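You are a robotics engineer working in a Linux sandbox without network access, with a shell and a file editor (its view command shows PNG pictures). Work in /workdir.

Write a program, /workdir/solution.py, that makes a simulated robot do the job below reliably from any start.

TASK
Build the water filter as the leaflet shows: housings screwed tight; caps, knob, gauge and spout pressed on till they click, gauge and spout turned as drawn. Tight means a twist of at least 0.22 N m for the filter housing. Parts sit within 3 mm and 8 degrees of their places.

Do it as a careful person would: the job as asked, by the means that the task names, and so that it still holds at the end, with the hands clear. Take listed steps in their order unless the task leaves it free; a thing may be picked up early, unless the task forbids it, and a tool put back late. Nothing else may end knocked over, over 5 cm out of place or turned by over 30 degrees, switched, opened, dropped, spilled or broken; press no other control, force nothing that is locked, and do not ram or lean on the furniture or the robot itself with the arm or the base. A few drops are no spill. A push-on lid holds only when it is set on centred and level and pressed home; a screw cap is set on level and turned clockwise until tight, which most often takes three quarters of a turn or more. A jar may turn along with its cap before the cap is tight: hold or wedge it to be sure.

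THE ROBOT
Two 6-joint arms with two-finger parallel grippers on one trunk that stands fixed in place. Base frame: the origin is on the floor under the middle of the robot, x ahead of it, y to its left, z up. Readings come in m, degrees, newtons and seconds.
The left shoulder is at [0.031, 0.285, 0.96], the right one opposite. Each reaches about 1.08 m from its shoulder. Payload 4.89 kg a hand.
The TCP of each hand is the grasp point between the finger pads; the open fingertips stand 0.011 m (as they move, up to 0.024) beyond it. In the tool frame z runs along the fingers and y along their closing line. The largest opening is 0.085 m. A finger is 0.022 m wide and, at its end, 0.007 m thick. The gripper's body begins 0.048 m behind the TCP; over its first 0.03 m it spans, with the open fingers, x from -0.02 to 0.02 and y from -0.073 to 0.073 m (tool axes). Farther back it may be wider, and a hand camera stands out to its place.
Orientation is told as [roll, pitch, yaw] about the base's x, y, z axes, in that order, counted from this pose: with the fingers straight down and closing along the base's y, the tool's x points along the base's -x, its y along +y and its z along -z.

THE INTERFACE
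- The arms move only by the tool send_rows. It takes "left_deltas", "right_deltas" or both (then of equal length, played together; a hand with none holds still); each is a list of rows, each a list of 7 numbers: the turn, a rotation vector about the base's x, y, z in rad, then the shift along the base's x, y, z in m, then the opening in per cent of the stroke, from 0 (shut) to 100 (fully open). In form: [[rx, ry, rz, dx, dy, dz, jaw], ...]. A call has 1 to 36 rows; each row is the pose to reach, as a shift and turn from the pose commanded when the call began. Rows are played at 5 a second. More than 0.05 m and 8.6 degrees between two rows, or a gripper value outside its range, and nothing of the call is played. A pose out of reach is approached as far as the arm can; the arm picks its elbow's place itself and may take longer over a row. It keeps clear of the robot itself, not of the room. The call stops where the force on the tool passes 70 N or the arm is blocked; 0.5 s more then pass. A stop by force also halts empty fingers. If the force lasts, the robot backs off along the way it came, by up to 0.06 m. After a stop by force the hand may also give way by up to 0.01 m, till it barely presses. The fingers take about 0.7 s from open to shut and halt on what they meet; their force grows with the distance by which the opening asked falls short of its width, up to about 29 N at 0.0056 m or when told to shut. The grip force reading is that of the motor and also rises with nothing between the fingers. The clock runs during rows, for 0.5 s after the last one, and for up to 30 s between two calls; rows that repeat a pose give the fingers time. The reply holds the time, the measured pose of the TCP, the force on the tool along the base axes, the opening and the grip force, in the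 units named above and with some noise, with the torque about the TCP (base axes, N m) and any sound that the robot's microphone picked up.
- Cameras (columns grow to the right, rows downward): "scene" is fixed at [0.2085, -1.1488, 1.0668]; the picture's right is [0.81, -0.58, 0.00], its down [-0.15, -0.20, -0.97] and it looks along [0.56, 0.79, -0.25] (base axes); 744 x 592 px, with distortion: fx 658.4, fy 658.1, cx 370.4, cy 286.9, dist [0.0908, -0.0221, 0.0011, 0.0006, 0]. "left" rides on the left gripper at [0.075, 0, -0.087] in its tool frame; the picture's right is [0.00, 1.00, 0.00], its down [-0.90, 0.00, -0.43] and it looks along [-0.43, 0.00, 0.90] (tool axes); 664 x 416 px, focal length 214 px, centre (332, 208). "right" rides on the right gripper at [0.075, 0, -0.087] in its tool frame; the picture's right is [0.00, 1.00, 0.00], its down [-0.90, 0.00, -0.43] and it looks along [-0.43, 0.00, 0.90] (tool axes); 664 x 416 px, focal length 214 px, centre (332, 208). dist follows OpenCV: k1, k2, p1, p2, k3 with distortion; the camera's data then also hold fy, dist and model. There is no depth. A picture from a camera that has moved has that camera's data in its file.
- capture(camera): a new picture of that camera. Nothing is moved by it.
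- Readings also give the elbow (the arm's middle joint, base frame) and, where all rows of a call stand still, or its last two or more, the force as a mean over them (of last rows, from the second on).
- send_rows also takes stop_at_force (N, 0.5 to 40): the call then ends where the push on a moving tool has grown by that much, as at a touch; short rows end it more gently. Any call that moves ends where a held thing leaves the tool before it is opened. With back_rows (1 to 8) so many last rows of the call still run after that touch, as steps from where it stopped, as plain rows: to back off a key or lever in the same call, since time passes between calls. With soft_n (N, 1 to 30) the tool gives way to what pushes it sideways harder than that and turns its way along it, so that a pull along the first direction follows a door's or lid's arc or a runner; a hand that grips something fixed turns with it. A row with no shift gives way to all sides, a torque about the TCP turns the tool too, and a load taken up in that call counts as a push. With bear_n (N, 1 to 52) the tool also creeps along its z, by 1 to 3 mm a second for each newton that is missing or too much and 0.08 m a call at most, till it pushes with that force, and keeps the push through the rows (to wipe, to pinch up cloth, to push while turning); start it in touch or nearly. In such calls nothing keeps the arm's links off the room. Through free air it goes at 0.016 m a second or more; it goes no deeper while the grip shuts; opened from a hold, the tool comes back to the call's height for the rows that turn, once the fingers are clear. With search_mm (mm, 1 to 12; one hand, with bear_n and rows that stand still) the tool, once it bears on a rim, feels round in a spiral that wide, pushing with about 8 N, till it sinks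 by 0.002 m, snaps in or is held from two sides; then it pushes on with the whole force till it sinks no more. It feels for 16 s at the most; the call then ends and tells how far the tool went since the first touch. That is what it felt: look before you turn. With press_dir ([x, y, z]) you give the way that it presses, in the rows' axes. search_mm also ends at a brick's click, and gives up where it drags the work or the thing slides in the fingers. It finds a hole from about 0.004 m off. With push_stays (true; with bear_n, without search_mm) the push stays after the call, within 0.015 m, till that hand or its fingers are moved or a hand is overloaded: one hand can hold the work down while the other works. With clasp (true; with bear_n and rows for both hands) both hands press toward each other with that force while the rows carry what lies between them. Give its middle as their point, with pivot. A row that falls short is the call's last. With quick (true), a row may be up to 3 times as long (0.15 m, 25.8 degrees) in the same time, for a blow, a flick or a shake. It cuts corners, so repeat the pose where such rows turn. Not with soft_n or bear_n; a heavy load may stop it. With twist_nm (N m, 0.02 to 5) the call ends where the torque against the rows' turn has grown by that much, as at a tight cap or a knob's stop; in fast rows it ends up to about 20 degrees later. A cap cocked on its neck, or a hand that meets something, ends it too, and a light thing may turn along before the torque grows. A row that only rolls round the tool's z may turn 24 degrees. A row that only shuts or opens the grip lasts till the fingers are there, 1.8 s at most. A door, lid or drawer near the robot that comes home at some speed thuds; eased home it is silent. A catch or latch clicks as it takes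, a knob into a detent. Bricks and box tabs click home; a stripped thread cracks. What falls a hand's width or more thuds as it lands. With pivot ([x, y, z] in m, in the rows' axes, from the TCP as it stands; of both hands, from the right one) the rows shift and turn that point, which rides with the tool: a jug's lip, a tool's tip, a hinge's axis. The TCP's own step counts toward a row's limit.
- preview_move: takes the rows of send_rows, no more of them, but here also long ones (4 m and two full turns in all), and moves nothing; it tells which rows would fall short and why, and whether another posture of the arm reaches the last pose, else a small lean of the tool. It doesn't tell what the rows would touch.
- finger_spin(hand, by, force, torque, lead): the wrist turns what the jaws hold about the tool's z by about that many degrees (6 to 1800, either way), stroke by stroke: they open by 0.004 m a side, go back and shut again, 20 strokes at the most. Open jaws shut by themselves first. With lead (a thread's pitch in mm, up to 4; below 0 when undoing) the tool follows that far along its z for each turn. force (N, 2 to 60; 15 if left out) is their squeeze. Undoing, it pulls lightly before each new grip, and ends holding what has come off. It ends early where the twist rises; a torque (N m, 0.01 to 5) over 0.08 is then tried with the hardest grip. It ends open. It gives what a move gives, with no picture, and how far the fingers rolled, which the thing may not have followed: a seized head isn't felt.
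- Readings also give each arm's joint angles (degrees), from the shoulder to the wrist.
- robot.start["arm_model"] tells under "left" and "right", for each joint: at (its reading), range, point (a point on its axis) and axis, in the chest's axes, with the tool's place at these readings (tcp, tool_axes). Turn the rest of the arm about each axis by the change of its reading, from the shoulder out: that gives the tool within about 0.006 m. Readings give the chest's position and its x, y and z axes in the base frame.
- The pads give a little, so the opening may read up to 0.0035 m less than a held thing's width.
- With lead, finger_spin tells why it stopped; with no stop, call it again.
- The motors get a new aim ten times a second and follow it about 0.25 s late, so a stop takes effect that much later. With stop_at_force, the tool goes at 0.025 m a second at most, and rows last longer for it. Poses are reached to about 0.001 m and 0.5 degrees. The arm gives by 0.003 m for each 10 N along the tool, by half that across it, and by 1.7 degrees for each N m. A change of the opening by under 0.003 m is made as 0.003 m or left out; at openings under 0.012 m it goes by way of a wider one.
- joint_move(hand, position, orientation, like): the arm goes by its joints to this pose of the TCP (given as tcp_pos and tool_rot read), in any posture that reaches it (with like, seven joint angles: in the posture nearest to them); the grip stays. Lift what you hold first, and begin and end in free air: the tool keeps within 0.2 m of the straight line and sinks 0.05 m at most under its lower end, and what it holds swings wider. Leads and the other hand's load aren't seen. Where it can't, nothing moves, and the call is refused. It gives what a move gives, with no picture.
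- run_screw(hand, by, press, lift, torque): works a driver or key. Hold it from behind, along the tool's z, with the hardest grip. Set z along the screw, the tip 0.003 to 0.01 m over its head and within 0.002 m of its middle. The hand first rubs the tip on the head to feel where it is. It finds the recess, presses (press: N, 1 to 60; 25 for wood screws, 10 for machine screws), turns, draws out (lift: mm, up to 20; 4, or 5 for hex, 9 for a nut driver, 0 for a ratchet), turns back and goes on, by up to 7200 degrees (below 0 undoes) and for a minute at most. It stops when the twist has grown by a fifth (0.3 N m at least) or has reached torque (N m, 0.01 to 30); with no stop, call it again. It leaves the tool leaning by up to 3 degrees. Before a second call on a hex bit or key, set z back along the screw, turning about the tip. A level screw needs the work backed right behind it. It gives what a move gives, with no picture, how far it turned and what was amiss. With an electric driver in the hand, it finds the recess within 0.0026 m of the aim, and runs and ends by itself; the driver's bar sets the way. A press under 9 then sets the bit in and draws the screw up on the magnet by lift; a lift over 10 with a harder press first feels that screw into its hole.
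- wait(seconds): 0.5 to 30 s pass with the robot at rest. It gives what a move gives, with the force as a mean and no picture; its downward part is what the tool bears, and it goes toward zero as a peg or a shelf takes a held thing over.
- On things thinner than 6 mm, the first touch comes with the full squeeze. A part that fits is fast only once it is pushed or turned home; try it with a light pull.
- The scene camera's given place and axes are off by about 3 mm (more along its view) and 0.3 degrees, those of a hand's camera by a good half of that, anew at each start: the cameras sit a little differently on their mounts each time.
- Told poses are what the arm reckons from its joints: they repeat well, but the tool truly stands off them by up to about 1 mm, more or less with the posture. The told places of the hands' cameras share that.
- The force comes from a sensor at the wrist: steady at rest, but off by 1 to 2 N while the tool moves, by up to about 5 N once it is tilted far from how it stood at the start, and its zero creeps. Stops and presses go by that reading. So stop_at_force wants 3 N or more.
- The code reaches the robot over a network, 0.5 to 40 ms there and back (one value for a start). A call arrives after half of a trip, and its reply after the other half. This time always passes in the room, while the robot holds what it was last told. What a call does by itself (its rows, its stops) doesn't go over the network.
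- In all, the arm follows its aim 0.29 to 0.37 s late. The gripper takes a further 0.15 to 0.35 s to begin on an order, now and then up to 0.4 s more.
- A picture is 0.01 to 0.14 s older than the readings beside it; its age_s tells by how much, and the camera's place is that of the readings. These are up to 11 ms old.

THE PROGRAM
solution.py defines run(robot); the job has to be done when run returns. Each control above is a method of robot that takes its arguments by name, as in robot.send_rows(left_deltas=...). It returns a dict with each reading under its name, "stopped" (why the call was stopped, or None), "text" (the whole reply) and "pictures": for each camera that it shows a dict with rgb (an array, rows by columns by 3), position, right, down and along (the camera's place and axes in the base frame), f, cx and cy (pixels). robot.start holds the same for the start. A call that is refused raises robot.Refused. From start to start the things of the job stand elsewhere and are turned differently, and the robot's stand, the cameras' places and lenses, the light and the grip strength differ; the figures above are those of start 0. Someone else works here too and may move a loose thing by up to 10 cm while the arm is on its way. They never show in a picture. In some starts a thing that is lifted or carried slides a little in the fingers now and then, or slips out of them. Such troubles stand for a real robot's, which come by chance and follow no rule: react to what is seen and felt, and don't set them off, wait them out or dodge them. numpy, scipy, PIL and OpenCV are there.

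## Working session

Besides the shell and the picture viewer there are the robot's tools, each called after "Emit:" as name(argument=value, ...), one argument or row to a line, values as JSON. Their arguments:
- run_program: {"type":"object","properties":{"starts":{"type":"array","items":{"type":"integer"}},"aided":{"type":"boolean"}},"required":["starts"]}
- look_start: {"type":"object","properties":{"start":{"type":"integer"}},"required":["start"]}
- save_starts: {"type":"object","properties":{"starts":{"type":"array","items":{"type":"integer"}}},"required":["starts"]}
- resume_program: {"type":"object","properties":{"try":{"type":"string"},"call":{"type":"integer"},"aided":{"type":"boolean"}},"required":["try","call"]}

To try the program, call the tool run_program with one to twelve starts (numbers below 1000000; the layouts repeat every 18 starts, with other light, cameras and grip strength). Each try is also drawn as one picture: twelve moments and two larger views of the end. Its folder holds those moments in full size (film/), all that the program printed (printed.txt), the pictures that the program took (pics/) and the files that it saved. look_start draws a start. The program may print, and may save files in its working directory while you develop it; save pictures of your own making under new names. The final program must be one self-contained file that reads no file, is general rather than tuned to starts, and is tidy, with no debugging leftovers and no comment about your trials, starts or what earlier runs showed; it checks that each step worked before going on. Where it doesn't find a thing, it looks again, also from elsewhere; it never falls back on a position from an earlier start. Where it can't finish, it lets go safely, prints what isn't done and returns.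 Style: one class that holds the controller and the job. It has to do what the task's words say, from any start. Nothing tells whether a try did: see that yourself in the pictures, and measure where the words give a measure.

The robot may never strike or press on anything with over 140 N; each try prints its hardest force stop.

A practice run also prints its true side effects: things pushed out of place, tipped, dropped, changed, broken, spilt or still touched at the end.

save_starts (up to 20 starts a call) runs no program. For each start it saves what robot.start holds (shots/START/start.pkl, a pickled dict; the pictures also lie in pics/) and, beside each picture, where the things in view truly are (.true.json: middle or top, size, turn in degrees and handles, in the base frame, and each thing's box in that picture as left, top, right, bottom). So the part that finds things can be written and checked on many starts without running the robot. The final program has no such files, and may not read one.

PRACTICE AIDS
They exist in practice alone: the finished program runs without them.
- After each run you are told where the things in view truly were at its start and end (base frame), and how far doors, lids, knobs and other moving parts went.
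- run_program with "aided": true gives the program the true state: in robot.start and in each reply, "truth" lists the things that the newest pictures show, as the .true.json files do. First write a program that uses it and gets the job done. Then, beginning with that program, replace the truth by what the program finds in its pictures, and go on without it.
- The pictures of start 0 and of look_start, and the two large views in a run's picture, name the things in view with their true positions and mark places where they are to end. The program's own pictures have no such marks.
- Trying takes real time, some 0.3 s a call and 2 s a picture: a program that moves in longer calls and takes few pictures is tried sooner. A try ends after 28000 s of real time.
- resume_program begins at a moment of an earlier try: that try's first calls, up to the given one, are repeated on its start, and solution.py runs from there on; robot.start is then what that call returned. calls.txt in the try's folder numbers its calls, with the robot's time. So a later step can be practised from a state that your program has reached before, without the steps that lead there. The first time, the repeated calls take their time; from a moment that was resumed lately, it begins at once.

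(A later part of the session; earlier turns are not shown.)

```bash
cd /workdir && wc -l src/*.py && cat src/a_head.py
```

```text
  285 src/a_head.py
  269 src/b_vision.py
  711 src/c_class.py
 1265 total
"""Builds the water filter: seals, cartridges, centring rings, housings, caps, gauge, knob, tray, grid, spout.

Parts are found by laying their edges and colours onto the pictures of the hand cameras. The tables of
shapes are written in millimetres, with the origin under the middle of a part. All else is in metres and
degrees, and a pose is a 4 x 4 matrix.
"""
import time  #D
from itertools import product
from types import SimpleNamespace as Record

import cv2
import numpy as np
from numpy.linalg import inv, norm
from scipy.spatial.transform import Rotation

UP = np.array([0.0, 0.0, 1.0])
TABLE, BOARD, RAILS, DECK = 0.710, 0.719, 0.726, 0.738  # heights of what parts rest on
CELL = 0.003                                            # of the map of the table
MAP = np.stack(np.meshgrid(np.arange(0.42, 1.05, CELL), np.arange(-0.85, 0.7, CELL), indexing='ij'), -1)
SIDES = {'left': 1, 'right': -1}
STROKE = 0.085
STIFFNESS = 2400                                        # N/m, of the arm along the tool
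HOVER = 0.012                                           # a part is lined up this far over its socket
THREAD_TRAVEL, THREAD_PITCH = 0.009, 0.003
TIGHT = 0.36                                            # N m, well over the twist that is asked
SURVEY = {'left': [(0.65, 0.17), (0.78, 0.20), (0.78, 0.36), (0.65, 0.42)],
          'right': [(0.65, -0.66), (0.78, -0.58), (0.65, -0.42), (0.78, -0.32), (0.71, -0.12)]}


# Poses

def pose(place=(0, 0, 0), roll=0, pitch=0, yaw=0):
    matrix = np.eye(4)
    matrix[:3, :3] = Rotation.from_euler('xyz', [roll, pitch, yaw], degrees=True).as_matrix()
    matrix[:3, 3] = place
    return matrix


def tool_pose(place, roll=0, pitch=0, yaw=0):
    return pose(place, roll, pitch, yaw) * [-1, 1, -1, 1]


def apply(matrix, points):
    return np.asarray(points) @ matrix[:3, :3].T + matrix[:3, 3]


def raised(matrix, height):
    return pose(height * UP) @ matrix


def nudged(matrix, change, frame):
    """The pose after a shift (mm) and a turn along and about the axes of the frame."""
    return frame @ pose(np.divide(change[:3], 1000), *change[3:6]) @ inv(frame) @ matrix


def apart(first, second):
    """The distance and the angle between two poses."""
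    turn = Rotation.from_matrix(first[:3, :3] @ second[:3, :3].T)
    return norm(first[:3, 3] - second[:3, 3]), np.degrees(turn.magnitude())


def tilt(matrix):
    return np.degrees(np.arccos(np.clip(matrix[2, 2], -1, 1)))


def heading(matrix):
    """The yaw of poses whose y axis is about level."""
    return np.degrees(np.arctan2(-matrix[..., 0, 1], matrix[..., 1, 1]))


def wrap(angle, period=360):
    return (angle + period / 2) % period - period / 2


SPINS = np.array([pose(yaw=yaw) for yaw in range(0, 360, 10)])


# The arms and hands

def fingertip(opening):
    """How far the fingertips stand beyond the TCP."""
    return 0.0113 + 0.0572 * (np.sqrt(1 - (opening / 0.1144 - 0.103) ** 2) - 0.767)


def hand_boxes(opening):
    """The hand as boxes in the tool frame: pads, fingers, links, palm, flange, camera, plug and wrist."""
    half, tip = opening / 2, fingertip(opening)
    finger = np.array([[[-0.011, half, tip - 0.038], [0.011, half + 0.0075, tip]],
                       [[-0.011, half, tip - 0.05], [0.011, half + 0.0125, tip - 0.015]],
                       [[-0.02, half - 0.003, -0.065], [0.02, half + 0.031, tip - 0.044]]])
    body = [[[-0.02, -0.068, -0.105], [0.02, 0.068, -0.055]], [[-0.04, -0.04, -0.145], [0.04, 0.04, -0.09]],
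            [[0.055, -0.018, -0.115], [0.1, 0.018, -0.075]], [[-0.068, -0.015, -0.12], [-0.03, 0.015, -0.08]],
            [[-0.045, -0.045, -0.29], [0.045, 0.045, -0.145]]]
    return np.vstack([np.stack([finger, finger * [1, -1, 1]], 1).reshape(6, 2, 3), body])


def corners(boxes):
    return np.stack([boxes[:, ends, [0, 1, 2]] for ends in product((0, 1), repeat=3)], 1)


def distance_to_boxes(points, boxes, frames):
    """For each frame, the least distance between the points and the boxes that ride on it."""
    local = ((points - frames[:, None, :3, 3]) @ frames[:, :3, :3]).astype(np.float32)
    squares = [(np.maximum(abs(local - box.mean(0)) - abs(box[1] - box[0]) / 2, 0) ** 2).sum(2).min(1, initial=1)
               for box in boxes.astype(np.float32)]
    return np.sqrt(np.min(squares, axis=0))


def arm_posture(hand, tools):
    """For tool poses: the arm's bearing, and where the forearm ends, ahead of and above the shoulder."""
    fingers = tools[..., :3, 2]
    x, y, z = (tools[..., :3, 3] - 0.2423 * fingers - [0.06, 0.42 * SIDES[hand], 0.96]).T
    bearing = np.arctan2(y, x) + SIDES[hand] * np.arcsin(np.minimum(0.1333 / np.hypot(x, y), 1))
    cos, sin = np.cos(bearing), np.sin(bearing)
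    slope = np.arctan2(fingers[..., 0] * cos + fingers[..., 1] * sin, -fingers[..., 2])
    return np.degrees(bearing), x * cos + y * sin - 0.0997 * np.cos(slope), z - 0.0997 * np.sin(slope)


def reachable(hand, tools, span=0.803, twist=150):
    bearing, ahead, above = arm_posture(hand, tools)
    return (np.hypot(ahead, above) < span) & (above > -0.11) & (abs(wrap(heading(tools) - bearing)) < twist)


def between(hand, start, end, shares):
    """Tool poses on the straight way; the wrist turns the way round that its joint allows."""
    ends = []
    for tool in (start, end):
        roll, pitch, yaw = Rotation.from_matrix(tool[:3, :3] * [-1, 1, -1]).as_euler('xyz', degrees=True)
        bearing = arm_posture(hand, tool)[0]
        ends.append(np.r_[tool[:3, 3], roll, pitch, bearing + wrap(yaw - bearing)])
    values = ends[0] + np.outer(shares, ends[1] - ends[0])
    return np.array([tool_pose(value[:3], *value[3:]) for value in values]), norm((ends[1] - ends[0])[3:])


# The parts

def edge_rows(points, along, face, wall, radius=0.0):
    """Edge samples: place, direction, the normals of the two faces that meet there, and a radius.

    With a radius, the sample lies on the outline of a round body about that place and direction.
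    """
    columns = [np.broadcast_to(column, points.shape) for column in (points / 1000, along, face, wall)]
    return np.hstack(columns + [np.full((len(points), 1), radius / 1000)])


def ring_of(radius, z, count=8):
    angles = np.linspace(0, 2 * np.pi, count, endpoint=False)
    return np.c_[radius * np.cos(angles), radius * np.sin(angles), np.full(count, z)]


def circle(radius, z, face=1, wall=False):
    out = ring_of(1, 0, int(np.clip(1.8 * radius, 12, 36)))
    return edge_rows(radius * out + z * UP, np.cross(UP, out), face * UP, out if wall else face * UP)


def square(half, z, face=1, wall=False):
    out = np.repeat(ring_of(1, 0, 4), 8, axis=0)
    along = np.cross(UP, out)
    points = half * (out + np.tile(np.linspace(-0.82, 0.82, 8), 4)[:, None] * along) + z * UP
    return edge_rows(points, along, face * UP, out if wall else face * UP)


def bars(offsets, half, z):
    points = np.array([(x, y, z) for x in offsets for y in np.linspace(-half, half, 4)])
    return edge_rows(points, [0, 1, 0], UP, UP)


def tube(path, radius):
    along = np.gradient(path, axis=0)
    along /= norm(along, axis=1, keepdims=True)
    return np.vstack([edge_rows(path, along, 0, 0, side * radius) for side in (1, -1)])


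def flanks(radius, low, high):
    count = int(np.clip((high - low) / 4, 2, 12))
    return tube(np.linspace(low, high, 2 * count + 1)[1::2, None] * UP, radius)


def cylinder(radius, low, high):
    return np.vstack([circle(radius, high, 1, True), circle(radius, low, -1, True), flanks(radius, low, high)])


def bend(x, z, radius, start, count):
    angles = np.radians(np.linspace(start, start - 90, count))
    return np.c_[x + radius * np.cos(angles), 0 * angles, z + radius * np.sin(angles)]


def placed(shape, matrix):
    turned = [shape[:, first:first + 3] @ matrix[:3, :3].T for first in (3, 6, 9)]
    return np.hstack([apply(matrix, shape[:, :3]), *turned, shape[:, 12:]])


def hull_of(shape):
    """Points on the surface of a shape."""
    shape = shape[shape[:, 12] >= 0]
    cos, sin, _ = ring_of(1, 0, 10).T[..., None, None]
    around = cos * np.cross(shape[:, 3:6], [0, 1, 0]) + sin * [0, 1, 0]
    return np.unique((shape[:, :3] + shape[:, 12:] * around).reshape(-1, 3).round(4), axis=0)


def make_kind(shape, spots, finish, core=None, rests=(0, 90, 180), period=0, faces=10, least=0.5, sway=0, **sizes):
    """A kind of part.

    spots: where its colour shows; finish: how it is fitted; rests: tilts at which it can lie; period: the
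    turn after which it looks the same (0 if round); faces: the turn between the sides that can be gripped;
    least: the match that counts as seen; sway: how far it may lean where it stands. Of the sizes, pinch and
    offset tell where it is gripped, depth how far the fingertips go past there, floor how low they may go,
    entry how far the part sinks into its socket, and spare and slack how much wider than the part the
    fingers open to grip it and to let it go.
    """
    sizes = {name: size / 1000 for name, size in {'offset': 0, 'floor': 0, 'spare': 12, 'slack': 7, **sizes}.items()}
    shape = np.vstack(shape)
    hull = np.vstack([hull_of(shape), 0 * UP, sizes['height'] * UP])
    return Record(shape=shape, hull=hull, spots=spots / 1000, finish=finish, core=core, rests=rests,
                  period=period, faces=faces, least=least, sway=sway, **sizes,
                  to_grip=sizes['width'] + sizes['spare'], to_free=sizes['width'] + sizes['slack'])


ARCH = np.vstack([np.linspace(37, 97, 12)[:, None] * UP, bend(32.6, 101.4, 32.6, 180, 8),
                  np.linspace([37, 0, 134], [50, 0, 134], 3), bend(54.6, 118.2, 15.8, 90, 5),
                  np.linspace([70.4, 0, 114], [70.4, 0, 101], 3)])
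SEAL = make_kind([circle(27.6, 3.8, 1, True), circle(27.6, 1, -1, True), circle(22.4, 3.8)], ring_of(25, 4),
                 'drop', rests=(0,), height=5, pinch=2.5, depth=0.5, offset=24.6, width=6.7, spare=8.5, entry=15)
CARTRIDGE = make_kind([cylinder(16.5, 0.5, 77.2), circle(5, 88.5)], ring_of(12, 76), 'set', rests=(0, 90),
                      height=90, pinch=62, depth=12, width=33, entry=23)
RING = make_kind([cylinder(18, 1.5, 9.2), circle(5.2, 9.2)], ring_of(12, 8), 'set', rests=(0,),
                 height=10, pinch=6, depth=4, width=36, entry=12)
HOUSING = make_kind([cylinder(27.1, 1.2, 15.3), circle(22.5, 15.3), flanks(26.5, 15, 99), circle(26.5, 99, 1, True)],
                    ring_of(24.7, 14), 'screw', least=0.4,
                    height=104, pinch=86, depth=10, width=54, slack=12, entry=76)
CAP = make_kind([cylinder(11, 0.5, 14.4), circle(9.4, 17.1), circle(5.2, 0, -1)], ring_of(7.5, 13), 'press',
                height=17.1, pinch=8.5, depth=5, width=21.5, entry=10)
GAUGE = make_kind([cylinder(17, 11.4, 22.3), circle(15.3, 24), circle(7.5, 0, -1)], ring_of(6, 24), 'press',
                  period=360, height=24, pinch=19, depth=5, width=34, slack=6, entry=10)
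KNOB = make_kind([cylinder(15, 13.1, 21.1), circle(12.4, 25.6), circle(7.5, 0, -1)], ring_of(8, 22), 'press',
                 height=26, pinch=17, depth=8, width=30, entry=10)
TRAY = make_kind([square(27.3, 21, 1, True), square(24, 21), square(26.8, 0.5, -1, True)], ring_of(15, 15), 'set',
                 period=90, faces=90, height=22, pinch=17, depth=5, floor=8, width=54, entry=7)
GRID = make_kind([square(23.1, 15.6, 1, True), square(19.9, 15.6), square(23, 0, -1, True), circle(5.6, 34.7),
                  flanks(5.7, 20, 34), bars([-14.9, -8.3, 8.3, 14.9], 16, 15.6)], ring_of(15, 15), 'set',
                 period=180, least=0.42, height=35, pinch=28, depth=9, floor=17.5, width=11.8, entry=19)
SPOUT = make_kind([cylinder(12, 0, 29), tube(ARCH, 5)], ARCH[::3], 'press', rests=(0,), period=360, faces=180,
                  core=np.vstack([cylinder(12, 0, 29), tube(ARCH[:12], 5)]), least=0.4, sway=3,
                  height=134, pinch=92, depth=12, width=10.9, entry=17)
NECK = make_kind([cylinder(22.1, 28, 42.6), circle(18.5, 42.6), circle(5, 51)], ring_of(20.3, 42), None,
                 height=52, width=44)
POST, SPOUT_POST, FRAME = cylinder(4.9, 28, 37.6), cylinder(4.9, 28, 44.6), square(27.4, 34.2)
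NECKS = [(-0.140, 0.028), (-0.058, 0.028), (0.024, 0.028)]
DECK_HALF = np.array([0.182, 0.072])

# The leaflet: name, kind, colour, socket, place on the base (to the right and to the back), height and yaw.
STEPS = [
    *[(f'seal {n + 1}', SEAL, 'red', None, neck, DECK, 0) for n, neck in enumerate(NECKS)],
    ('sediment cartridge', CARTRIDGE, 'white', NECK.shape, NECKS[0], DECK, 0),
    ('carbon cartridge', CARTRIDGE, 'black', NECK.shape, NECKS[1], DECK, 0),
    ('mineral cartridge', CARTRIDGE, 'blue', NECK.shape, NECKS[2], DECK, 0),
    *[(f'centring ring {n + 1}', RING, 'yellow', None, neck, 0.816, 0) for n, neck in enumerate(NECKS)],
    *[(f'housing {n + 1}', HOUSING, 'grey', None, neck, 0.743, 0) for n, neck in enumerate(NECKS)],
    ('white cap', CAP, 'white', POST, (-0.140, -0.042), DECK, 0),
    ('black cap', CAP, 'black', POST, (-0.058, -0.042), DECK, 0),
    ('blue cap', CAP, 'blue', POST, (0.024, -0.042), DECK, 0),
    ('gauge', GAUGE, 'white', POST, (-0.099, -0.042), DECK, 0),
    ('knob', KNOB, 'teal', POST, (0.074, -0.042), DECK, 0),
    ('drip tray', TRAY, 'grey', FRAME, (0.135, -0.029), DECK, 0),
    ('drip grid', GRID, 'grey', None, (0.135, -0.029), 0.7415, 0),
    ('spout', SPOUT, 'busy', SPOUT_POST, (0.135, 0.046), DECK, -90),
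]


def resting(kind, lean):
    """The pose of a part that lies at this tilt on a surface at height zero."""
    turned = pose(pitch=lean)
    return raised(turned, -apply(turned, kind.hull)[:, 2].min())


def middle(kind, matrix):
    return apply(matrix, kind.height / 2 * UP)


def grip_on(kind, lean, back=0.0, aside=0.0):
    """The tool's pose in the frame of a part that it holds."""
    beyond = fingertip(kind.width) - kind.depth + back
    return tool_pose([0, kind.offset, kind.pinch], pitch=lean) @ pose([aside, 0, -beyond])
```

```bash
cd /workdir && cat src/b_vision.py
```

```text
# Vision

def project(view, points):
    local = (points - view.place) @ view.axes.T
    return view.centre + view.f * local[..., :2] / np.maximum(local[..., 2:], 1e-3)


def sample(image, pixels):
    rows = pixels.reshape(-1, pixels.shape[-2], 2).astype(np.float32)
    found = [cv2.remap(image, rows[first:first + 30000], None, cv2.INTER_LINEAR)
             for first in range(0, len(rows), 30000)]
    return np.concatenate(found).reshape(pixels.shape[:-1] + image.shape[2:])


def hidden(view, bodies):
    """The view without the pixels that the bodies (each a set of points) cover."""
    free = view.free.copy()
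    for points in bodies:
        border = cv2.convexHull(np.clip(project(view, points), -9999, 9999).round().astype(np.int32))
        cv2.fillConvexPoly(free, border, 0)
        cv2.polylines(free, [border], True, 0, 3)
    return Record(**{**vars(view), 'free': free})


def remounted(view, mount):
    """The view with its camera shifted (mm) and turned along and about its own axes."""
    return Record(**{**vars(view), 'place': view.place + mount[:3] @ view.axes / 1000,
                     'axes': pose(0, *mount[3:])[:3, :3] @ view.axes})


def make_view(picture, tool, opening):
    """A picture with its camera, edge directions and colour classes; the hand itself is masked out."""
    rgb = picture['rgb'].astype(np.float32)
    left, _, right = np.linalg.svd([picture['right'], picture['down'], picture['along']])
    view = Record(place=np.array(picture['position']), axes=left @ right, f=picture['f'],
                  centre=(picture['cx'] - 0.5, picture['cy'] - 0.5),
                  free=np.pad(np.ones(np.subtract(rgb.shape[:2], 6), np.uint8), 3))
    view = hidden(view, apply(tool, corners(hand_boxes(opening)[:7])))
    view.rgb = picture['rgb']  #D

    pixels = cv2.blur(rgb, (5, 5))[view.free > 0]
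    darkest = pixels.min(1)
    low, high = np.percentile(darkest, [80, 96])
    rgb /= pixels[(darkest >= low) & (darkest <= high)].mean(0)

    even = cv2.GaussianBlur(np.sqrt(rgb), (0, 0), 0.6)
    grey = even.mean(2, keepdims=True)
    view.shades = np.dstack([grey, 2 * (even - grey)])
    smooth = cv2.GaussianBlur(view.shades, (0, 0), 0.7)
    gx, gy = (cv2.Sobel(smooth, -1, *order, scale=1 / 8) for order in ((1, 0), (0, 1)))
    xx, yy, xy = (gx * gx).sum(2), (gy * gy).sum(2), (gx * gy).sum(2)
    energy = xx + yy + max(6 * float(np.median((xx + yy)[view.free > 0])), 0.006 ** 2)
    view.grain = np.dstack([(xx - yy) / energy, 2 * xy / energy])

    logs = np.log(cv2.blur(rgb, (3, 3)) + 0.004)
    red, blue, light = logs[..., 0] - logs[..., 1], logs[..., 2] - logs[..., 1], logs.mean(2)
    view.tints = np.dstack([red, blue, light])
    plain = (abs(red) < 0.17) & (abs(blue) < 0.3)
    classes = {'red': (red > 0.5) & (blue > -0.7), 'yellow': (red > 0) & (blue + 2 * red < -0.15),
               'teal': (red < -0.3) & (blue < 0.22), 'blue': (red < -0.3) & (blue > 0.25),
               'white': plain & (light - 2 * blue > -0.8), 'black': plain & (light - 2 * blue < -0.65),
               'grey': plain, 'wood': red - blue > 0.42,
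               'busy': cv2.blur(norm(view.grain, axis=2) * view.free, (15, 15)) > 0.16}
    view.classes = {name: mask.astype(np.uint8) for name, mask in classes.items()}
    return view


def outline(view, shape, shifts=None):
    """Where a shape's edges lie in the picture, which way they run there, and which of them face the camera.

    With shifts, all three are given for each shift.
    """
    shape = placed(shape, np.c_[view.axes, -view.axes @ view.place]).T[:, None]
    points = shape[:3].copy()
    if shifts is not None:
        shape = shape.astype(np.float32)
        points = shape[:3] + (view.axes @ shifts.T).astype(np.float32)[..., None]
    along, round_ = shape[3:6], shape[12, 0] != 0
    seen = np.minimum((points * shape[6:9]).sum(0), (points * shape[9:12]).sum(0)) <= 0
    if round_.any():
        axis, radius = along[..., round_], shape[12][:, round_]
        side = np.cross(points[..., round_], axis, axis=0)
        distance = np.sqrt((side * side).sum(0)) + 1e-9
        sine = np.clip(radius / distance, -1, 1)
        points[..., round_] += radius / distance * (side * np.sqrt(1 - sine ** 2) + np.cross(side, axis, axis=0) * sine)
        seen[:, round_] = abs(sine) < 0.8
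    flat = points[:2] / np.maximum(points[2], 1e-3)
    run = along[:2] - flat * along[2]
    run /= np.sqrt((run * run).sum(0)) + 1e-12
    found = np.dstack([view.f * flat[0] + view.centre[0], view.f * flat[1] + view.centre[1]]), np.dstack(run), seen
    return found if shifts is not None else [each[0] for each in found]


def average(views, points, shifts, doubt, measure):
    """For each shift of the points, the mean of what the nearby views measure on their free pixels.

    The doubt is the share of one view's worth of nothing that is added, so that little evidence counts little.
    """
    shifts = np.zeros((1, 3)) if shifts is None else shifts
    total, count = np.zeros(len(shifts)), np.full(len(shifts), doubt * len(points))
    for view in views:
        near = norm(points.mean(0) + shifts - view.place, axis=1) < 0.44
        if near.any():
            pixels, values, seen = measure(view, shifts[near])
            seen = seen * sample(view.free, pixels)
            total[near] += (values * seen).sum(1)
            count[near] += seen.sum(1)
    return total / count


def match(views, shape, shifts=None):
    """How well the pictures' edges run along those of the shape, from about 0 to 1, for each shift."""
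    def measure(view, near):
        pixels, run, seen = outline(view, shape, near)
        grain, x, y = sample(view.grain, pixels), run[..., 0], run[..., 1]
        return pixels, grain[..., 0] * (y * y - x * x) - 2 * grain[..., 1] * x * y, seen
    return average(views, shape[:, :3], shifts, 0.15, measure)


def share(views, colour, spots, shifts=None):
    """The share of the spots that show this colour, for each shift."""
    def measure(view, near):
        pixels = project(view, spots + near[:, None])
        return pixels, sample(view.classes[colour], pixels), 1.0
    return average(views, spots, shifts, 0.15, measure)


def nearest_edges(view, shape, reach):
    """For each sample of a shape: the strongest edge within reach (pixels), its normal and its weight."""
    pixels, run, seen = outline(view, shape)
    normal = np.c_[-run[:, 1], run[:, 0]]
    steps = np.arange(-reach - 1, reach + 1.01, 0.5)
    lines = pixels[:, None] + steps[:, None] * normal[:, None]
    profile = sum(sample(view.shades, lines + side * run[:, None]) for side in (-1, 0, 1)) / 3
    slope = norm(profile[:, 2:] - profile[:, :-2], axis=2)
    before, here, after, steps = slope[:, :-2], slope[:, 1:-1], slope[:, 2:], steps[2:-2]
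    peaks = np.where((here >= after) & (here > before), here, 0) * np.exp(-0.5 * (steps / reach) ** 2)
    best = np.arange(len(pixels)), peaks.argmax(1)
    curve = np.minimum(before[best] - 2 * here[best] + after[best], -1e-6)
    offsets = steps[best[1]] + 0.25 * np.clip((before[best] - after[best]) / curve, -2, 2)
    edges = pixels + offsets[:, None] * normal
    free = sample(view.free, np.stack([pixels, edges])).min(0)
    return edges, normal, np.clip(peaks.max(1) / 0.04, 0, 1) * seen * free


def fit(model, spread, reaches):
    """The values that lay model(values), a list of views and shapes, onto the pictures' edges.

    The spread tells how far each value is expected from zero; one without spread stays there.
    """
    basis = np.diag(np.array(spread, float))[np.nonzero(spread)]
    units = np.zeros(len(basis))
    for reach in reaches:
        found = [nearest_edges(view, shape, reach) for view, shape in model(units @ basis)]
        edges, normals, weights = (np.concatenate(column) for column in zip(*found))

        def misses(at):
            return ((np.vstack([outline(*pair)[0] for pair in model(at @ basis)]) - edges) * normals).sum(1)

        miss = misses(units)
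        slopes = np.array([(misses(units + 0.01 * axis) - miss) / 0.01 for axis in np.eye(len(units))]).T
        step = np.zeros(len(units))
        for _ in range(8):
            weighted = slopes.T * weights / (1 + ((miss + slopes @ step) / (reach / 5)) ** 2)
            step = -np.linalg.solve(weighted @ slopes + np.eye(len(units)), weighted @ miss + units)
        units = units + step
    return units @ basis


def align(views, shape, start, frame, spread, reaches=(2.5, 2, 1.5, 1.5)):
    """The match and the pose of a shape, fitted from a start by shifts and turns in the given frame."""
    def model(change):
        moved = placed(shape, nudged(start, change, frame))
        return [(view, moved) for view in views]
    found = nudged(start, fit(model, spread, reaches), frame)
    return match(views, placed(shape, found))[0], found


def align_resting(views, kind, start, sway=0):
    """The match and the pose of a part that keeps its height and, but for some sway, its tilt."""
    turns = kind.period or 45 < tilt(start) < 135
    lean = max(sway, kind.sway)
    spread = [3, 3, sway / 4, lean, lean, 5 if turns else 0]
    return align(views, kind.shape, start, pose(middle(kind, start)), spread)


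def scan(views, shape, starts, shifts, cost=0.0):
    """The start and shift, as one pose, at which the shape matches best; the cost is taken off per metre."""
    scores = [match(views, placed(shape, start), shifts) - cost * norm(shifts, axis=1) for start in starts]
    start, shift = np.unravel_index(np.argmax(scores), np.shape(scores))
    return pose(shifts[shift]) @ starts[start]


def settle(views, kind, guess):
    """The match and the pose of a loose part near a guess; it may rest flat, or aslant on an edge."""
    shifts = np.array(list(product(np.arange(-9, 9.1), np.arange(-9, 9.1), [0]))) / 1000
    centre = pose(middle(kind, guess))
    rest = min(kind.rests, key=lambda lean: abs(lean - tilt(guess)))
    lowest = apply(guess, kind.hull)[:, 2].min()
    level = min((TABLE, BOARD, RAILS, DECK), key=lambda height: abs(height - lowest))
    flat = pose(yaw=heading(guess)) @ resting(kind, rest)
    flat[:3, 3] += [*(centre[:3, 3] - middle(kind, flat))[:2], level]
    yaws = (-6, -3, 0, 3, 6) if kind.period or rest == 90 else (0,)
    starts = [nudged(flat, [0, 0, 0, 0, 0, yaw], centre) for yaw in yaws]
    score, flat = align_resting(views, kind, scan(views, kind.shape, starts, shifts))

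    starts = [nudged(flat, [0, 0, 0, *lean[:2], 0], centre) for lean in ring_of(12, 0)]
    starts = [raised(start, (TABLE if level <= BOARD else level) - apply(start, kind.hull)[:, 2].min())
              for start in starts] + [guess]
    other, aslant = align_resting(views, kind, scan(views, kind.shape, starts, shifts[::2]), sway=5)
    return (other, aslant) if other > score + 0.05 and apart(aslant, flat)[1] > 4 else (score, flat)


def search(views, kind, colour, lean, cells, most):
    """The best matches and poses of a part that rests at this tilt on any of the cells."""
    rest = resting(kind, lean)
    anchor = kind.spots[0] if kind.core is None else kind.spots[0] * UP
    cells = cells + apply(rest, anchor)[2] * UP
    for gate in dict.fromkeys(['busy', colour]):
        cells = cells[share(views, gate, np.zeros((1, 3)), cells) > 0.45]
    if kind.core is not None and lean == 0:
        cells = cells[np.argsort(-match(views, placed(kind.core[::2], pose(-anchor)), cells))[:800]]
    period = 360 if lean == 90 else 0 if kind is GAUGE else kind.period
    found = []
    for yaw in np.arange(0, period or 1, 6 if kind is SPOUT else 10):
        turned = pose(yaw=yaw) @ rest
        turned[:3, 3] -= apply(turned, anchor)
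        shape = placed(kind.shape, turned)
        places = cells[share(views, colour, apply(turned, kind.spots), cells) > 0.5]
        for thinning, keep in ((7, 500), (3, 80)):
            places = places[np.argsort(-match(views, shape[::thinning], places))[:keep]]
        found += [(score, place, turned) for score, place in zip(match(views, shape, places), places)]
    best = []
    for _, place, turned in sorted(found, key=lambda entry: -entry[0]):
        start = turned.copy()
        start[:3, 3] += place
        if len(best) < most and all(norm((start - other)[:2, 3]) > 0.02 for other in best):
            best.append(start)
    fits = [align_resting(views, kind, start) for start in best]
    beside = ring_of(0.007, 0, 24)  # a match on a long straight edge is just as good a little farther along
    return [(score, found) for score, found in fits
            if score > match(views, placed(kind.shape, found), beside).max() + 0.08]


def tints_at(views, points):
    """The mean redness, blueness and lightness at the points, over the views that show them."""
    pixels = [project(view, points)[None] for view in views]
    weights = [sample(view.free, at)[0, :, None] / norm(points[0] - view.place) ** 2 + 1e-6
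               for view, at in zip(views, pixels)]
    return sum(sample(view.tints, at)[0] * weight for view, at, weight in zip(views, pixels, weights)) / sum(weights)


def bore_is_up(views, cap):
    """Whether the upper face of a standing cap is darker in its middle than at its rim."""
    top = middle(CAP, cap) + CAP.height / 2 * UP
    inner, outer = (np.median(tints_at(views, top + ring_of(radius, 0, 16) / 1000)[:, 2]) for radius in (2.2, 7.6))
    return inner - outer < -0.25


def read_dial(views, gauge):
    """The gauge's pose, turned so that the red, yellow and green band of its dial lies as in its shape."""
    red, blue, _ = tints_at(views, apply(gauge, ring_of(10.5, 24, 360) / 1000)).T
    angles = (np.arange(360) + 30) % 360 - 30
    bands = [angles < 22, (22 <= angles) & (angles < 67), (67 <= angles) & (angles < 210)]
    pairs = [(red, 1.0 * bands[0] + 0.2 * bands[1] - 0.7 * bands[2]), (blue, -1.0 * bands[1] - 0.4 * bands[2])]
    scores = sum(np.array([(seen - seen.mean()) @ np.roll(drawn, turn) for turn in range(360)]) for seen, drawn in pairs)
    return gauge @ pose(yaw=scores.argmax())
```

```bash
cd /workdir && sed -n 1,370p src/c_class.py
```

```text
class FilterBuilder:
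    """The controller and the job. One hand works at a time; a setback is raised as a RuntimeError."""

    def __init__(self, robot):
        self.robot = robot
        self.reply = robot.start
        self.hand = 'left'
        self.opening = STROKE
        self.held = None
        self.clicked = False
        self.idle_force = 0.0
        self.mounts = {}
        self.base = None
        self.ground = np.full(MAP.shape[:2], DECK)
        self.back = np.inf
        self.homes = []
        self.liked_yaw = 0
        self.parts = [Record(name=name, kind=kind, colour=colour, socket=socket, pose=None, grip=None, doubts=[],
                             seat=pose([*place, height - TABLE], yaw=yaw), fast=False, done=False)
                      for name, kind, colour, socket, place, height, yaw in STEPS]

    def log(self, *words):  #D
        with open('log.txt', 'a') as f:  #D
            print('%6.1f %5.0f' % (self.reply.get('time', 0), time.process_time()), *words, file=f)  #D
  #D
    def note(self, tag, part, score, matrix, view=None, shapes=None):  #D
        centre = middle(part.kind, matrix) if part else apply(matrix, [0, 0, 0.026])  #D
        truth = [t for t in self.reply.get('truth') or [] if norm(np.array(t['centre']) - centre) < 0.04 and  #D
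                 (part.name.strip(' 123').split()[-1] if part else 'base') in t['name']]  #D
        told = ''  #D
        if truth:  #D
            t = min(truth, key=lambda t: norm(np.array(t['centre']) - centre))  #D
            told = 'err %s yaw %.0f tilt %s' % (np.round(1000 * (centre - t['centre']), 1), t['yaw'], t['tilt'])  #D
        self.log('  ', tag, '%.2f' % score, np.round(1000 * centre, 1), 'tilt %.1f yaw %.1f' % (tilt(matrix), heading(matrix)), told)  #D
        if view is not None:  #D
            image = cv2.resize((255 * (view.rgb[..., ::-1] / 255.0) ** 0.6).astype(np.uint8), None, fx=3, fy=3, interpolation=cv2.INTER_CUBIC)  #D
            for shape in shapes or [placed(part.kind.shape, matrix)]:  #D
                pixels, _, seen = outline(view, shape)  #D
                for x, y in np.clip(pixels[seen] * 3 + 1, -999, 9999).round().astype(int).tolist():  #D
                    cv2.circle(image, (x, y), 1, (0, 255, 0), -1)  #D
            x, y = np.clip(project(view, centre) * 3, [250, 250], [1742, 998]).astype(int)  #D
            cv2.imwrite('d_%06.1f_%s_%s.jpg' % (self.reply.get('time', 0), part.name.replace(' ', ''), tag), image[y - 250:y + 250, x - 250:x + 250])  #D
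  #D
    def tell(self, part, start, goal, best):  #D
        kind = part.kind  #D
        self.log('   plan', best.hand, 'cost %.1f' % best.cost, 'lean %.0f' % (180 - tilt(best.grip)), 'yaw %.0f -> %.0f' % (heading(start @ best.grip), heading(goal @ best.spin @ best.grip)), (1000 * best.grip[:3, 3]).round(1), 'gaps %.0f %.0f' % (1000 * self.gap(hand_boxes(kind.to_grip), (start @ best.grip)[None], part)[0], 1000 * self.gap(hand_boxes(kind.to_free), (goal @ best.spin @ best.grip)[None], part)[0]))  #D
  #D
    # The job

    def build(self):
        try:
            self.get_bearings()
            for part in self.parts:
                self.install(part)
        except (RuntimeError, self.robot.Refused) as trouble:
            print(f'Stopped: {trouble}.')
            self.log('STOPPED', trouble)  #D
        try:
            self.get_free()
            self.park()
        except (RuntimeError, self.robot.Refused) as trouble:
            print(f'The {self.hand} hand could not be parked: {trouble}.')
        left = [part.name for part in self.parts if not part.done]
        print('Not done: ' + ', '.join(left) + '.' if left else 'The water filter is built.')
        self.log('END', left)  #D

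    def install(self, part):
        for self.liked_yaw in (0, 0, 0, 50, -50, 0, 90, -90, 0):
            self.log('==', part.name)  #D
            try:
                view = self.inspect(part)
                if not (part.fast and self.is_seated(part, part.pose)):
                    plan = self.plan(part, part.pose, self.entry_pose(part), direct=True)
                    if plan is None:
                        self.rearrange(part, view)
                        continue
                    self.tell(part, part.pose, self.entry_pose(part), plan)  #D
                    self.pick(part, plan, view)
                    self.insert(part, plan)
                    self.confirm(part)
                part.pose, part.done = self.base @ part.seat, True
                return
            except RuntimeError as setback:
                print(f'{part.name}: {setback}.')
                self.log('SETBACK', setback)  #D
                self.get_free()
        raise RuntimeError(f'the {part.name} could not be fitted')

    def entry_pose(self, part):
        """Where the hand takes a part: a housing to the top of the thread, a seal to the rim of its neck."""
        return raised(self.base @ part.seat, {'screw': THREAD_TRAVEL, 'drop': 0.0135}.get(part.kind.finish, 0))

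    def is_seated(self, part, found):
        local = inv(self.base @ part.seat) @ found
        askew = abs(wrap(heading(local), part.kind.period)) if part.kind.period else 0
        return norm(local[:3, 3]) < 0.0025 and max(tilt(local), askew) < 6

    def pick(self, part, plan, view):
        kind = part.kind
        self.use(plan.hand)
        tool = part.pose @ plan.grip
        lift = self.lift_over(part, tool)
        self.travel(raised(tool, lift), kind.to_grip)
        close = self.look()
        before = part.pose
        if not (self.sight(part, [close], keep=False) and self.sight(part, [view, close])):
            raise RuntimeError('it is no longer where it was')
        turn = 0 if kind.period or tilt(before) > 45 else heading(before) - heading(part.pose)
        if apart(before, part.pose @ pose(yaw=turn))[1] > 15:
            raise RuntimeError('it lies otherwise than it seemed')
        part.pose = part.pose @ pose(yaw=turn)
        tool = part.pose @ plan.grip
        self.move(raised(tool, lift - 0.008))
        self.move(tool, step=0.006, stop_at_force=6)
        if self.tool()[2, 3] - tool[2, 3] > 0.002:
            raise RuntimeError('the fingers met something on the way down')
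        self.squeeze(part)
        part.grip, part.fast = plan.grip, False
        self.move(raised(tool, kind.entry + HOVER if self.on_base(part.pose[:3, 3]) else 0.025), step=0.015)

    def insert(self, part, plan):
        kind = part.kind
        for _ in range(3):
            goal = self.line_up(part, lambda: self.entry_pose(part) @ plan.spin, kind.entry, on_base=True)
            if self.push_home(part, goal):
                break
            self.move(raised(goal @ part.grip, kind.entry + HOVER), step=0.015)
        else:
            raise RuntimeError('it does not go home')
        part.pose = goal
        if kind.finish == 'screw':
            self.screw(part)
        part.pose, part.fast = self.base @ part.seat, True
        self.release()
        self.withdraw(part)

    def push_home(self, part, goal):
        """Lowers the held part into its socket, feels for the way in if need be, and presses till it clicks."""
        finish, tool = part.kind.finish, goal @ part.grip

        def short():
            return self.tool()[2, 3] - tool[2, 3]

        self.clicked = False
        self.move(raised(tool, 0 if finish == 'drop' else -0.002), step=0.005, stop_at_force=5)
        self.log('   lowered: short %.1f' % (1000 * short()), self.reading('force'))  #D
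        if finish != 'drop' and short() > (0.006 if finish == 'press' else 0.002):
            self.bear(10, search_mm=4)
            self.log('   searched: short %.1f' % (1000 * short()), self.reading('force'), self.reply['text'][-300:].split('\n')[-2:])  #D
        if finish != 'press':
            return short() < 0.002
        for force in (18, 26, 34):
            if not self.clicked and short() < 0.006:
                self.bear(force)
                self.log('   pressed', force, 'short %.1f' % (1000 * short()), self.reading('force'), self.clicked)  #D
        return self.clicked

    def confirm(self, part):
        """Checks in a picture, and if in doubt in a second one, that the part sits in its place."""
        seat = self.base @ part.seat
        views = [self.look()]
        for second in (False, True):
            if second:
                views.append(self.look_at(part, 35))
            sway = 3 if part.kind is not SPOUT else 1
            score, found = align(views, part.kind.shape, seat, pose(middle(part.kind, seat)),
                                 [2, 2, 1, sway, sway, 4 if part.kind.period else 0], (4, 3, 2, 1.5))
            if part.kind is GAUGE:
                found = read_dial(views, found)
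            self.note('confirm', part, score, found, views[-1])  #D
            if score > part.kind.least - 0.1 and self.is_seated(part, found):
                return
        raise RuntimeError('it is not seen in its place')

    def rearrange(self, part, view):
        """Sets a part down elsewhere, a step nearer to a pose from which it can be fitted."""
        kind, seat, spots = part.kind, self.entry_pose(part), self.free_spots(part)
        choices = []
        for lean in (lean for lean in kind.rests if lean < tilt(part.pose) + 45 and not choices):
            yaws = (90, -90, 50, -50, 130, -130) if lean == 90 else (heading(seat),)
            for spot, yaw in product(spots, yaws):
                rest = pose(spot, yaw=yaw) @ resting(kind, lean)
                plan = self.plan(part, part.pose, rest)
                then = plan and (plan if lean == 180 else self.plan(part, rest, pose(spot) if lean else seat, not lean))
                if then:
                    choices.append((plan.cost + then.cost + 3 * apart(rest, part.pose)[0], plan, rest))
        if not choices:
            raise RuntimeError('there is no way to grip it')
        _, plan, rest = min(choices, key=lambda choice: choice[0])
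        self.log('   rearrange', round(tilt(rest)), rest[:3, 3].round(3), round(heading(rest)), len(choices))  #D
        self.tell(part, part.pose, rest, plan)  #D
        self.pick(part, plan, view)
        self.set_down(part, rest @ plan.spin)

    def set_down(self, part, goal):
        entry = part.kind.entry if part.kind is SPOUT else 0.005
        self.line_up(part, lambda: goal, entry, on_base=False)
        self.move(raised(goal @ part.grip, -0.01), step=0.003, stop_at_force=3.5)
        part.pose = self.tool() @ inv(part.grip)
        self.release()
        self.withdraw(part)

    def get_free(self):
        """Puts back what the hand holds, or else lets go of it, and lifts the hand clear."""
        part = self.held
        if part and self.on_base(part.pose[:3, 3]):
            self.release()
        elif part:
            try:
                self.set_down(part, part.pose)
            except RuntimeError:
                if self.held:
                    self.move(raised(self.tool(), -0.17), step=0.006, stop_at_force=4)
                    part.pose = None
                    self.release()
        if self.tool()[2, 3] < 0.89:
            self.move(self.within_reach(raised(self.tool(), 0.9 - self.tool()[2, 3])), step=0.025)

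    # Screwing

    def screw(self, part):
        """Turns the held housing clockwise, stroke by stroke, till it bears the twist that is asked."""
        axis = pose(part.pose[:3, 3])
        hand, start = self.plan_strokes(part)
        turned, snug, slack = 0.0, False, 0.0
        for _ in range(20):
            if snug and self.tighten(axis, slack):
                return
            arc = axis @ np.array([pose(yaw=-5 * n) for n in range(1, 34)]) @ inv(axis) @ self.tool()
            arc = arc[:np.argmin([*np.isfinite(self.costs(self.hand, part, arc, HOUSING.to_free)), False])]
            if len(arc) > 2:
                before = heading(self.tool())
                snug = bool(self.play(arc, bear_n=4, press_dir=[0, 0, -1], twist_nm=0.15))
                turned += wrap(before - heading(self.tool()) - 90) + 90
                self.log('   stroke', self.hand, round(turned), snug, self.reading('tcp_pos'), self.reading('force'), self.reading('wrist_torque'))  #D
            part.pose = raised(self.entry_pose(part), -min(THREAD_TRAVEL, THREAD_PITCH * turned / 360))
            self.release()
            tool = part.pose @ start
            if hand == self.hand and abs(tilt(tool) - tilt(self.tool())) < 3:
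                self.move(tool)
            else:
                self.withdraw(part)
                self.use(hand)
                self.travel(raised(tool, self.lift_over(part, tool)), HOUSING.to_grip)
                self.sight_base(self.look())
                axis = pose(self.entry_pose(part)[:3, 3])
                part.pose[:2, 3] = axis[:2, 3]
                self.move(part.pose @ start, step=0.006, stop_at_force=6)
            slack = self.reading('wrist_torque')[2]
            self.squeeze(part)
        raise RuntimeError('it does not get tight')

    def tighten(self, axis, slack):
        for _ in range(14):
            self.play([axis @ pose(yaw=-2) @ inv(axis) @ self.tool()])
            self.log('   tighten %.3f' % (self.reading('wrist_torque')[2] - slack), self.reply.get('heard'))  #D
            if abs(self.reading('wrist_torque')[2] - slack) >= TIGHT:
                return True
        return False

    def plan_strokes(self, part):
        """The hand, and its first grip, that can turn the housing farthest with the least lean."""
        choices = []
        for hand, lean in product(SIDES, (0, -8, -16, -24)):
            grips = SPINS @ grip_on(HOUSING, lean)
            seat = self.base @ part.seat
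            free = np.isfinite(self.costs(hand, part, seat @ grips, HOUSING.to_grip, lift=0.05))
            for first, grip in enumerate(grips):
                length = np.argmin([*free[first - np.arange(18)], False])
                worth = length + lean / 4 + 3 * (hand == self.hand) - abs(wrap(heading(seat @ grip) - 80)) / 360
                if length > 3:
                    choices.append((worth, hand, grip))
        if not choices:
            raise RuntimeError('no hand can turn it')
        return max(choices, key=lambda choice: choice[0])[1:]

    # Planning

    def base_shape(self):
        """The edges that show on the base as it is now: its open sockets and the parts on it."""
        done = [part for part in self.parts if part.done]
        housed = [part.seat[0, 3] for part in done if part.kind is HOUSING]
        shapes = [placed(part.socket, pose([*part.seat[:2, 3], 0])) for part in self.parts
                  if part.socket is not None and not part.done]
        shapes += [placed(part.kind.shape, part.seat) for part in done
                   if part.kind not in (CARTRIDGE, RING) or part.seat[0, 3] not in housed]
        return np.vstack(shapes)

    def on_base(self, points, margin=0.0):
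        return (abs(apply(inv(self.base), points)[..., :2]) < DECK_HALF + margin).all(-1)

    def obstacles(self, but=None):
        """Points on all that stands on the table; the space under the spout's arch counts as taken."""
        bodies = [np.zeros((0, 3))]
        for part in self.parts:
            if part.socket is not None and self.base is not None:
                bodies.append(apply(self.base, hull_of(part.socket) + [*part.seat[:2, 3], 0]))
            if part.pose is not None and part is not but and part is not self.held:
                bodies.append(apply(part.pose, part.kind.hull))
                if part.kind is SPOUT:
                    bodies += [bodies[-1][::3] - drop * UP for drop in (0.03, 0.06, 0.09)]
        return np.vstack(bodies)

    def ground_at(self, points):
        cells = np.clip(((points[..., :2] - MAP[0, 0]) / CELL).round().astype(int), 0, np.array(MAP.shape[:2]) - 1)
        return self.ground[cells[..., 0], cells[..., 1]]

    def headroom(self, boxes, frames):
        """How far the boxes stay over the ground and before the things at the back of the table."""
        points = corners(boxes).reshape(-1, 3) @ frames[:, :3, :3].transpose(0, 2, 1) + frames[:, None, :3, 3]
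        before = self.back + 0.5 * (points[..., 2] - TABLE) - points[..., 0]
        return np.minimum(points[..., 2] - self.ground_at(points), before).min(1)

    def gap(self, boxes, frames, but=None):
        """How far the boxes stay from the parts and the sockets."""
        points = self.obstacles(but)
        swept = corners(boxes).reshape(-1, 3) @ frames[:, :3, :3].transpose(0, 2, 1) + frames[:, None, :3, 3]
        near = ((points > swept.min((0, 1)) - 0.03) & (points < swept.max((0, 1)) + 0.03)).all(1)
        return distance_to_boxes(points[near], boxes, frames)

    def costs(self, hand, part, tools, opening, lift=0.0):
        """How awkward each tool pose is for gripping or freeing a part; infinite where it can't be."""
        opened, shut = hand_boxes(opening), hand_boxes(part.kind.width)
        fine = reachable(hand, tools) & reachable(hand, raised(tools, lift)) & (abs(tools[:, 2, 1]) < 0.3)
        fine &= self.headroom(np.vstack([opened[:2], shut[:2]]), tools) > 0.0012
        fine &= self.headroom(opened[2:], tools) > 0.008
        gaps = np.zeros(len(tools))
        if fine.any():
            gaps[fine] = self.gap(opened, raised(tools[fine], 0.004 * (part.kind is SEAL)), but=part)
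        costs = 300 * np.maximum(0.012 - gaps, 0) + abs(heading(tools) - self.liked_yaw) / 150
        costs += 10 * abs(tools[:, 2, 1])
        return np.where(gaps > 0.002, costs, np.inf)

    def plan(self, part, start, goal, direct=False):
        """The best hand and grip to take a part from a start to a goal, and how it is then turned there.

        A direct plan leads into the part's socket, for which the hand may only lean a little.
        """
        kind = part.kind
        options = []
        for hand, lean, back, aside in product(SIDES, range(-180, 180, 5), (0, 2, 4, 6, 8), (0, 5, -5)):
            slant = max(abs(abs(lean) - tilt(matrix)) for matrix in (start, goal))
            depth = kind.depth - back / 1000
            lowest = kind.pinch - depth * np.cos(np.radians(lean)) - 0.011 * abs(np.sin(np.radians(lean)))
            if slant < (31 if direct else 58) and depth > -0.0031 and lowest >= kind.floor:
                effort = slant / 10 + back / 2 + 1000 * max(min(kind.depth, 0.001) - depth, 0) + abs(aside) / 3
                effort += (hand != self.hand) / 2
                options.append((effort, hand, grip_on(kind, lean, back / 1000, aside / 1000)))
        sides = np.arange(0, 36, kind.faces // 10)
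        alike = np.arange(0, 36, kind.period // 10 or 1)
        ends = (sides[:, None] + alike) % 36
        over = kind.entry + HOVER + 0.02
        lift = max(kind.height - kind.pinch + 0.04, goal[2, 3] + over - start[2, 3])
        best = Record(cost=np.inf)
        for effort, hand, grip in sorted(options, key=lambda option: option[0]):
            if effort >= best.cost:
                break
            grips = SPINS @ grip
            picks = self.costs(hand, part, start @ grips[sides], kind.to_grip, lift)
            if effort + picks.min() >= best.cost:
                continue
            places = self.costs(hand, part, goal @ grips, kind.to_free, over)
            totals = effort + picks[:, None] + places[ends]
            side, turn = np.unravel_index(totals.argmin(), totals.shape)
            if totals.min() < best.cost:
                best = Record(cost=totals.min(), hand=hand, grip=grips[sides[side]], spin=SPINS[alike[turn]])
        return best if best.cost < np.inf else None

    def free_spots(self, part):
        """A few level places among the parts' first places, far from everything and near this part."""
```

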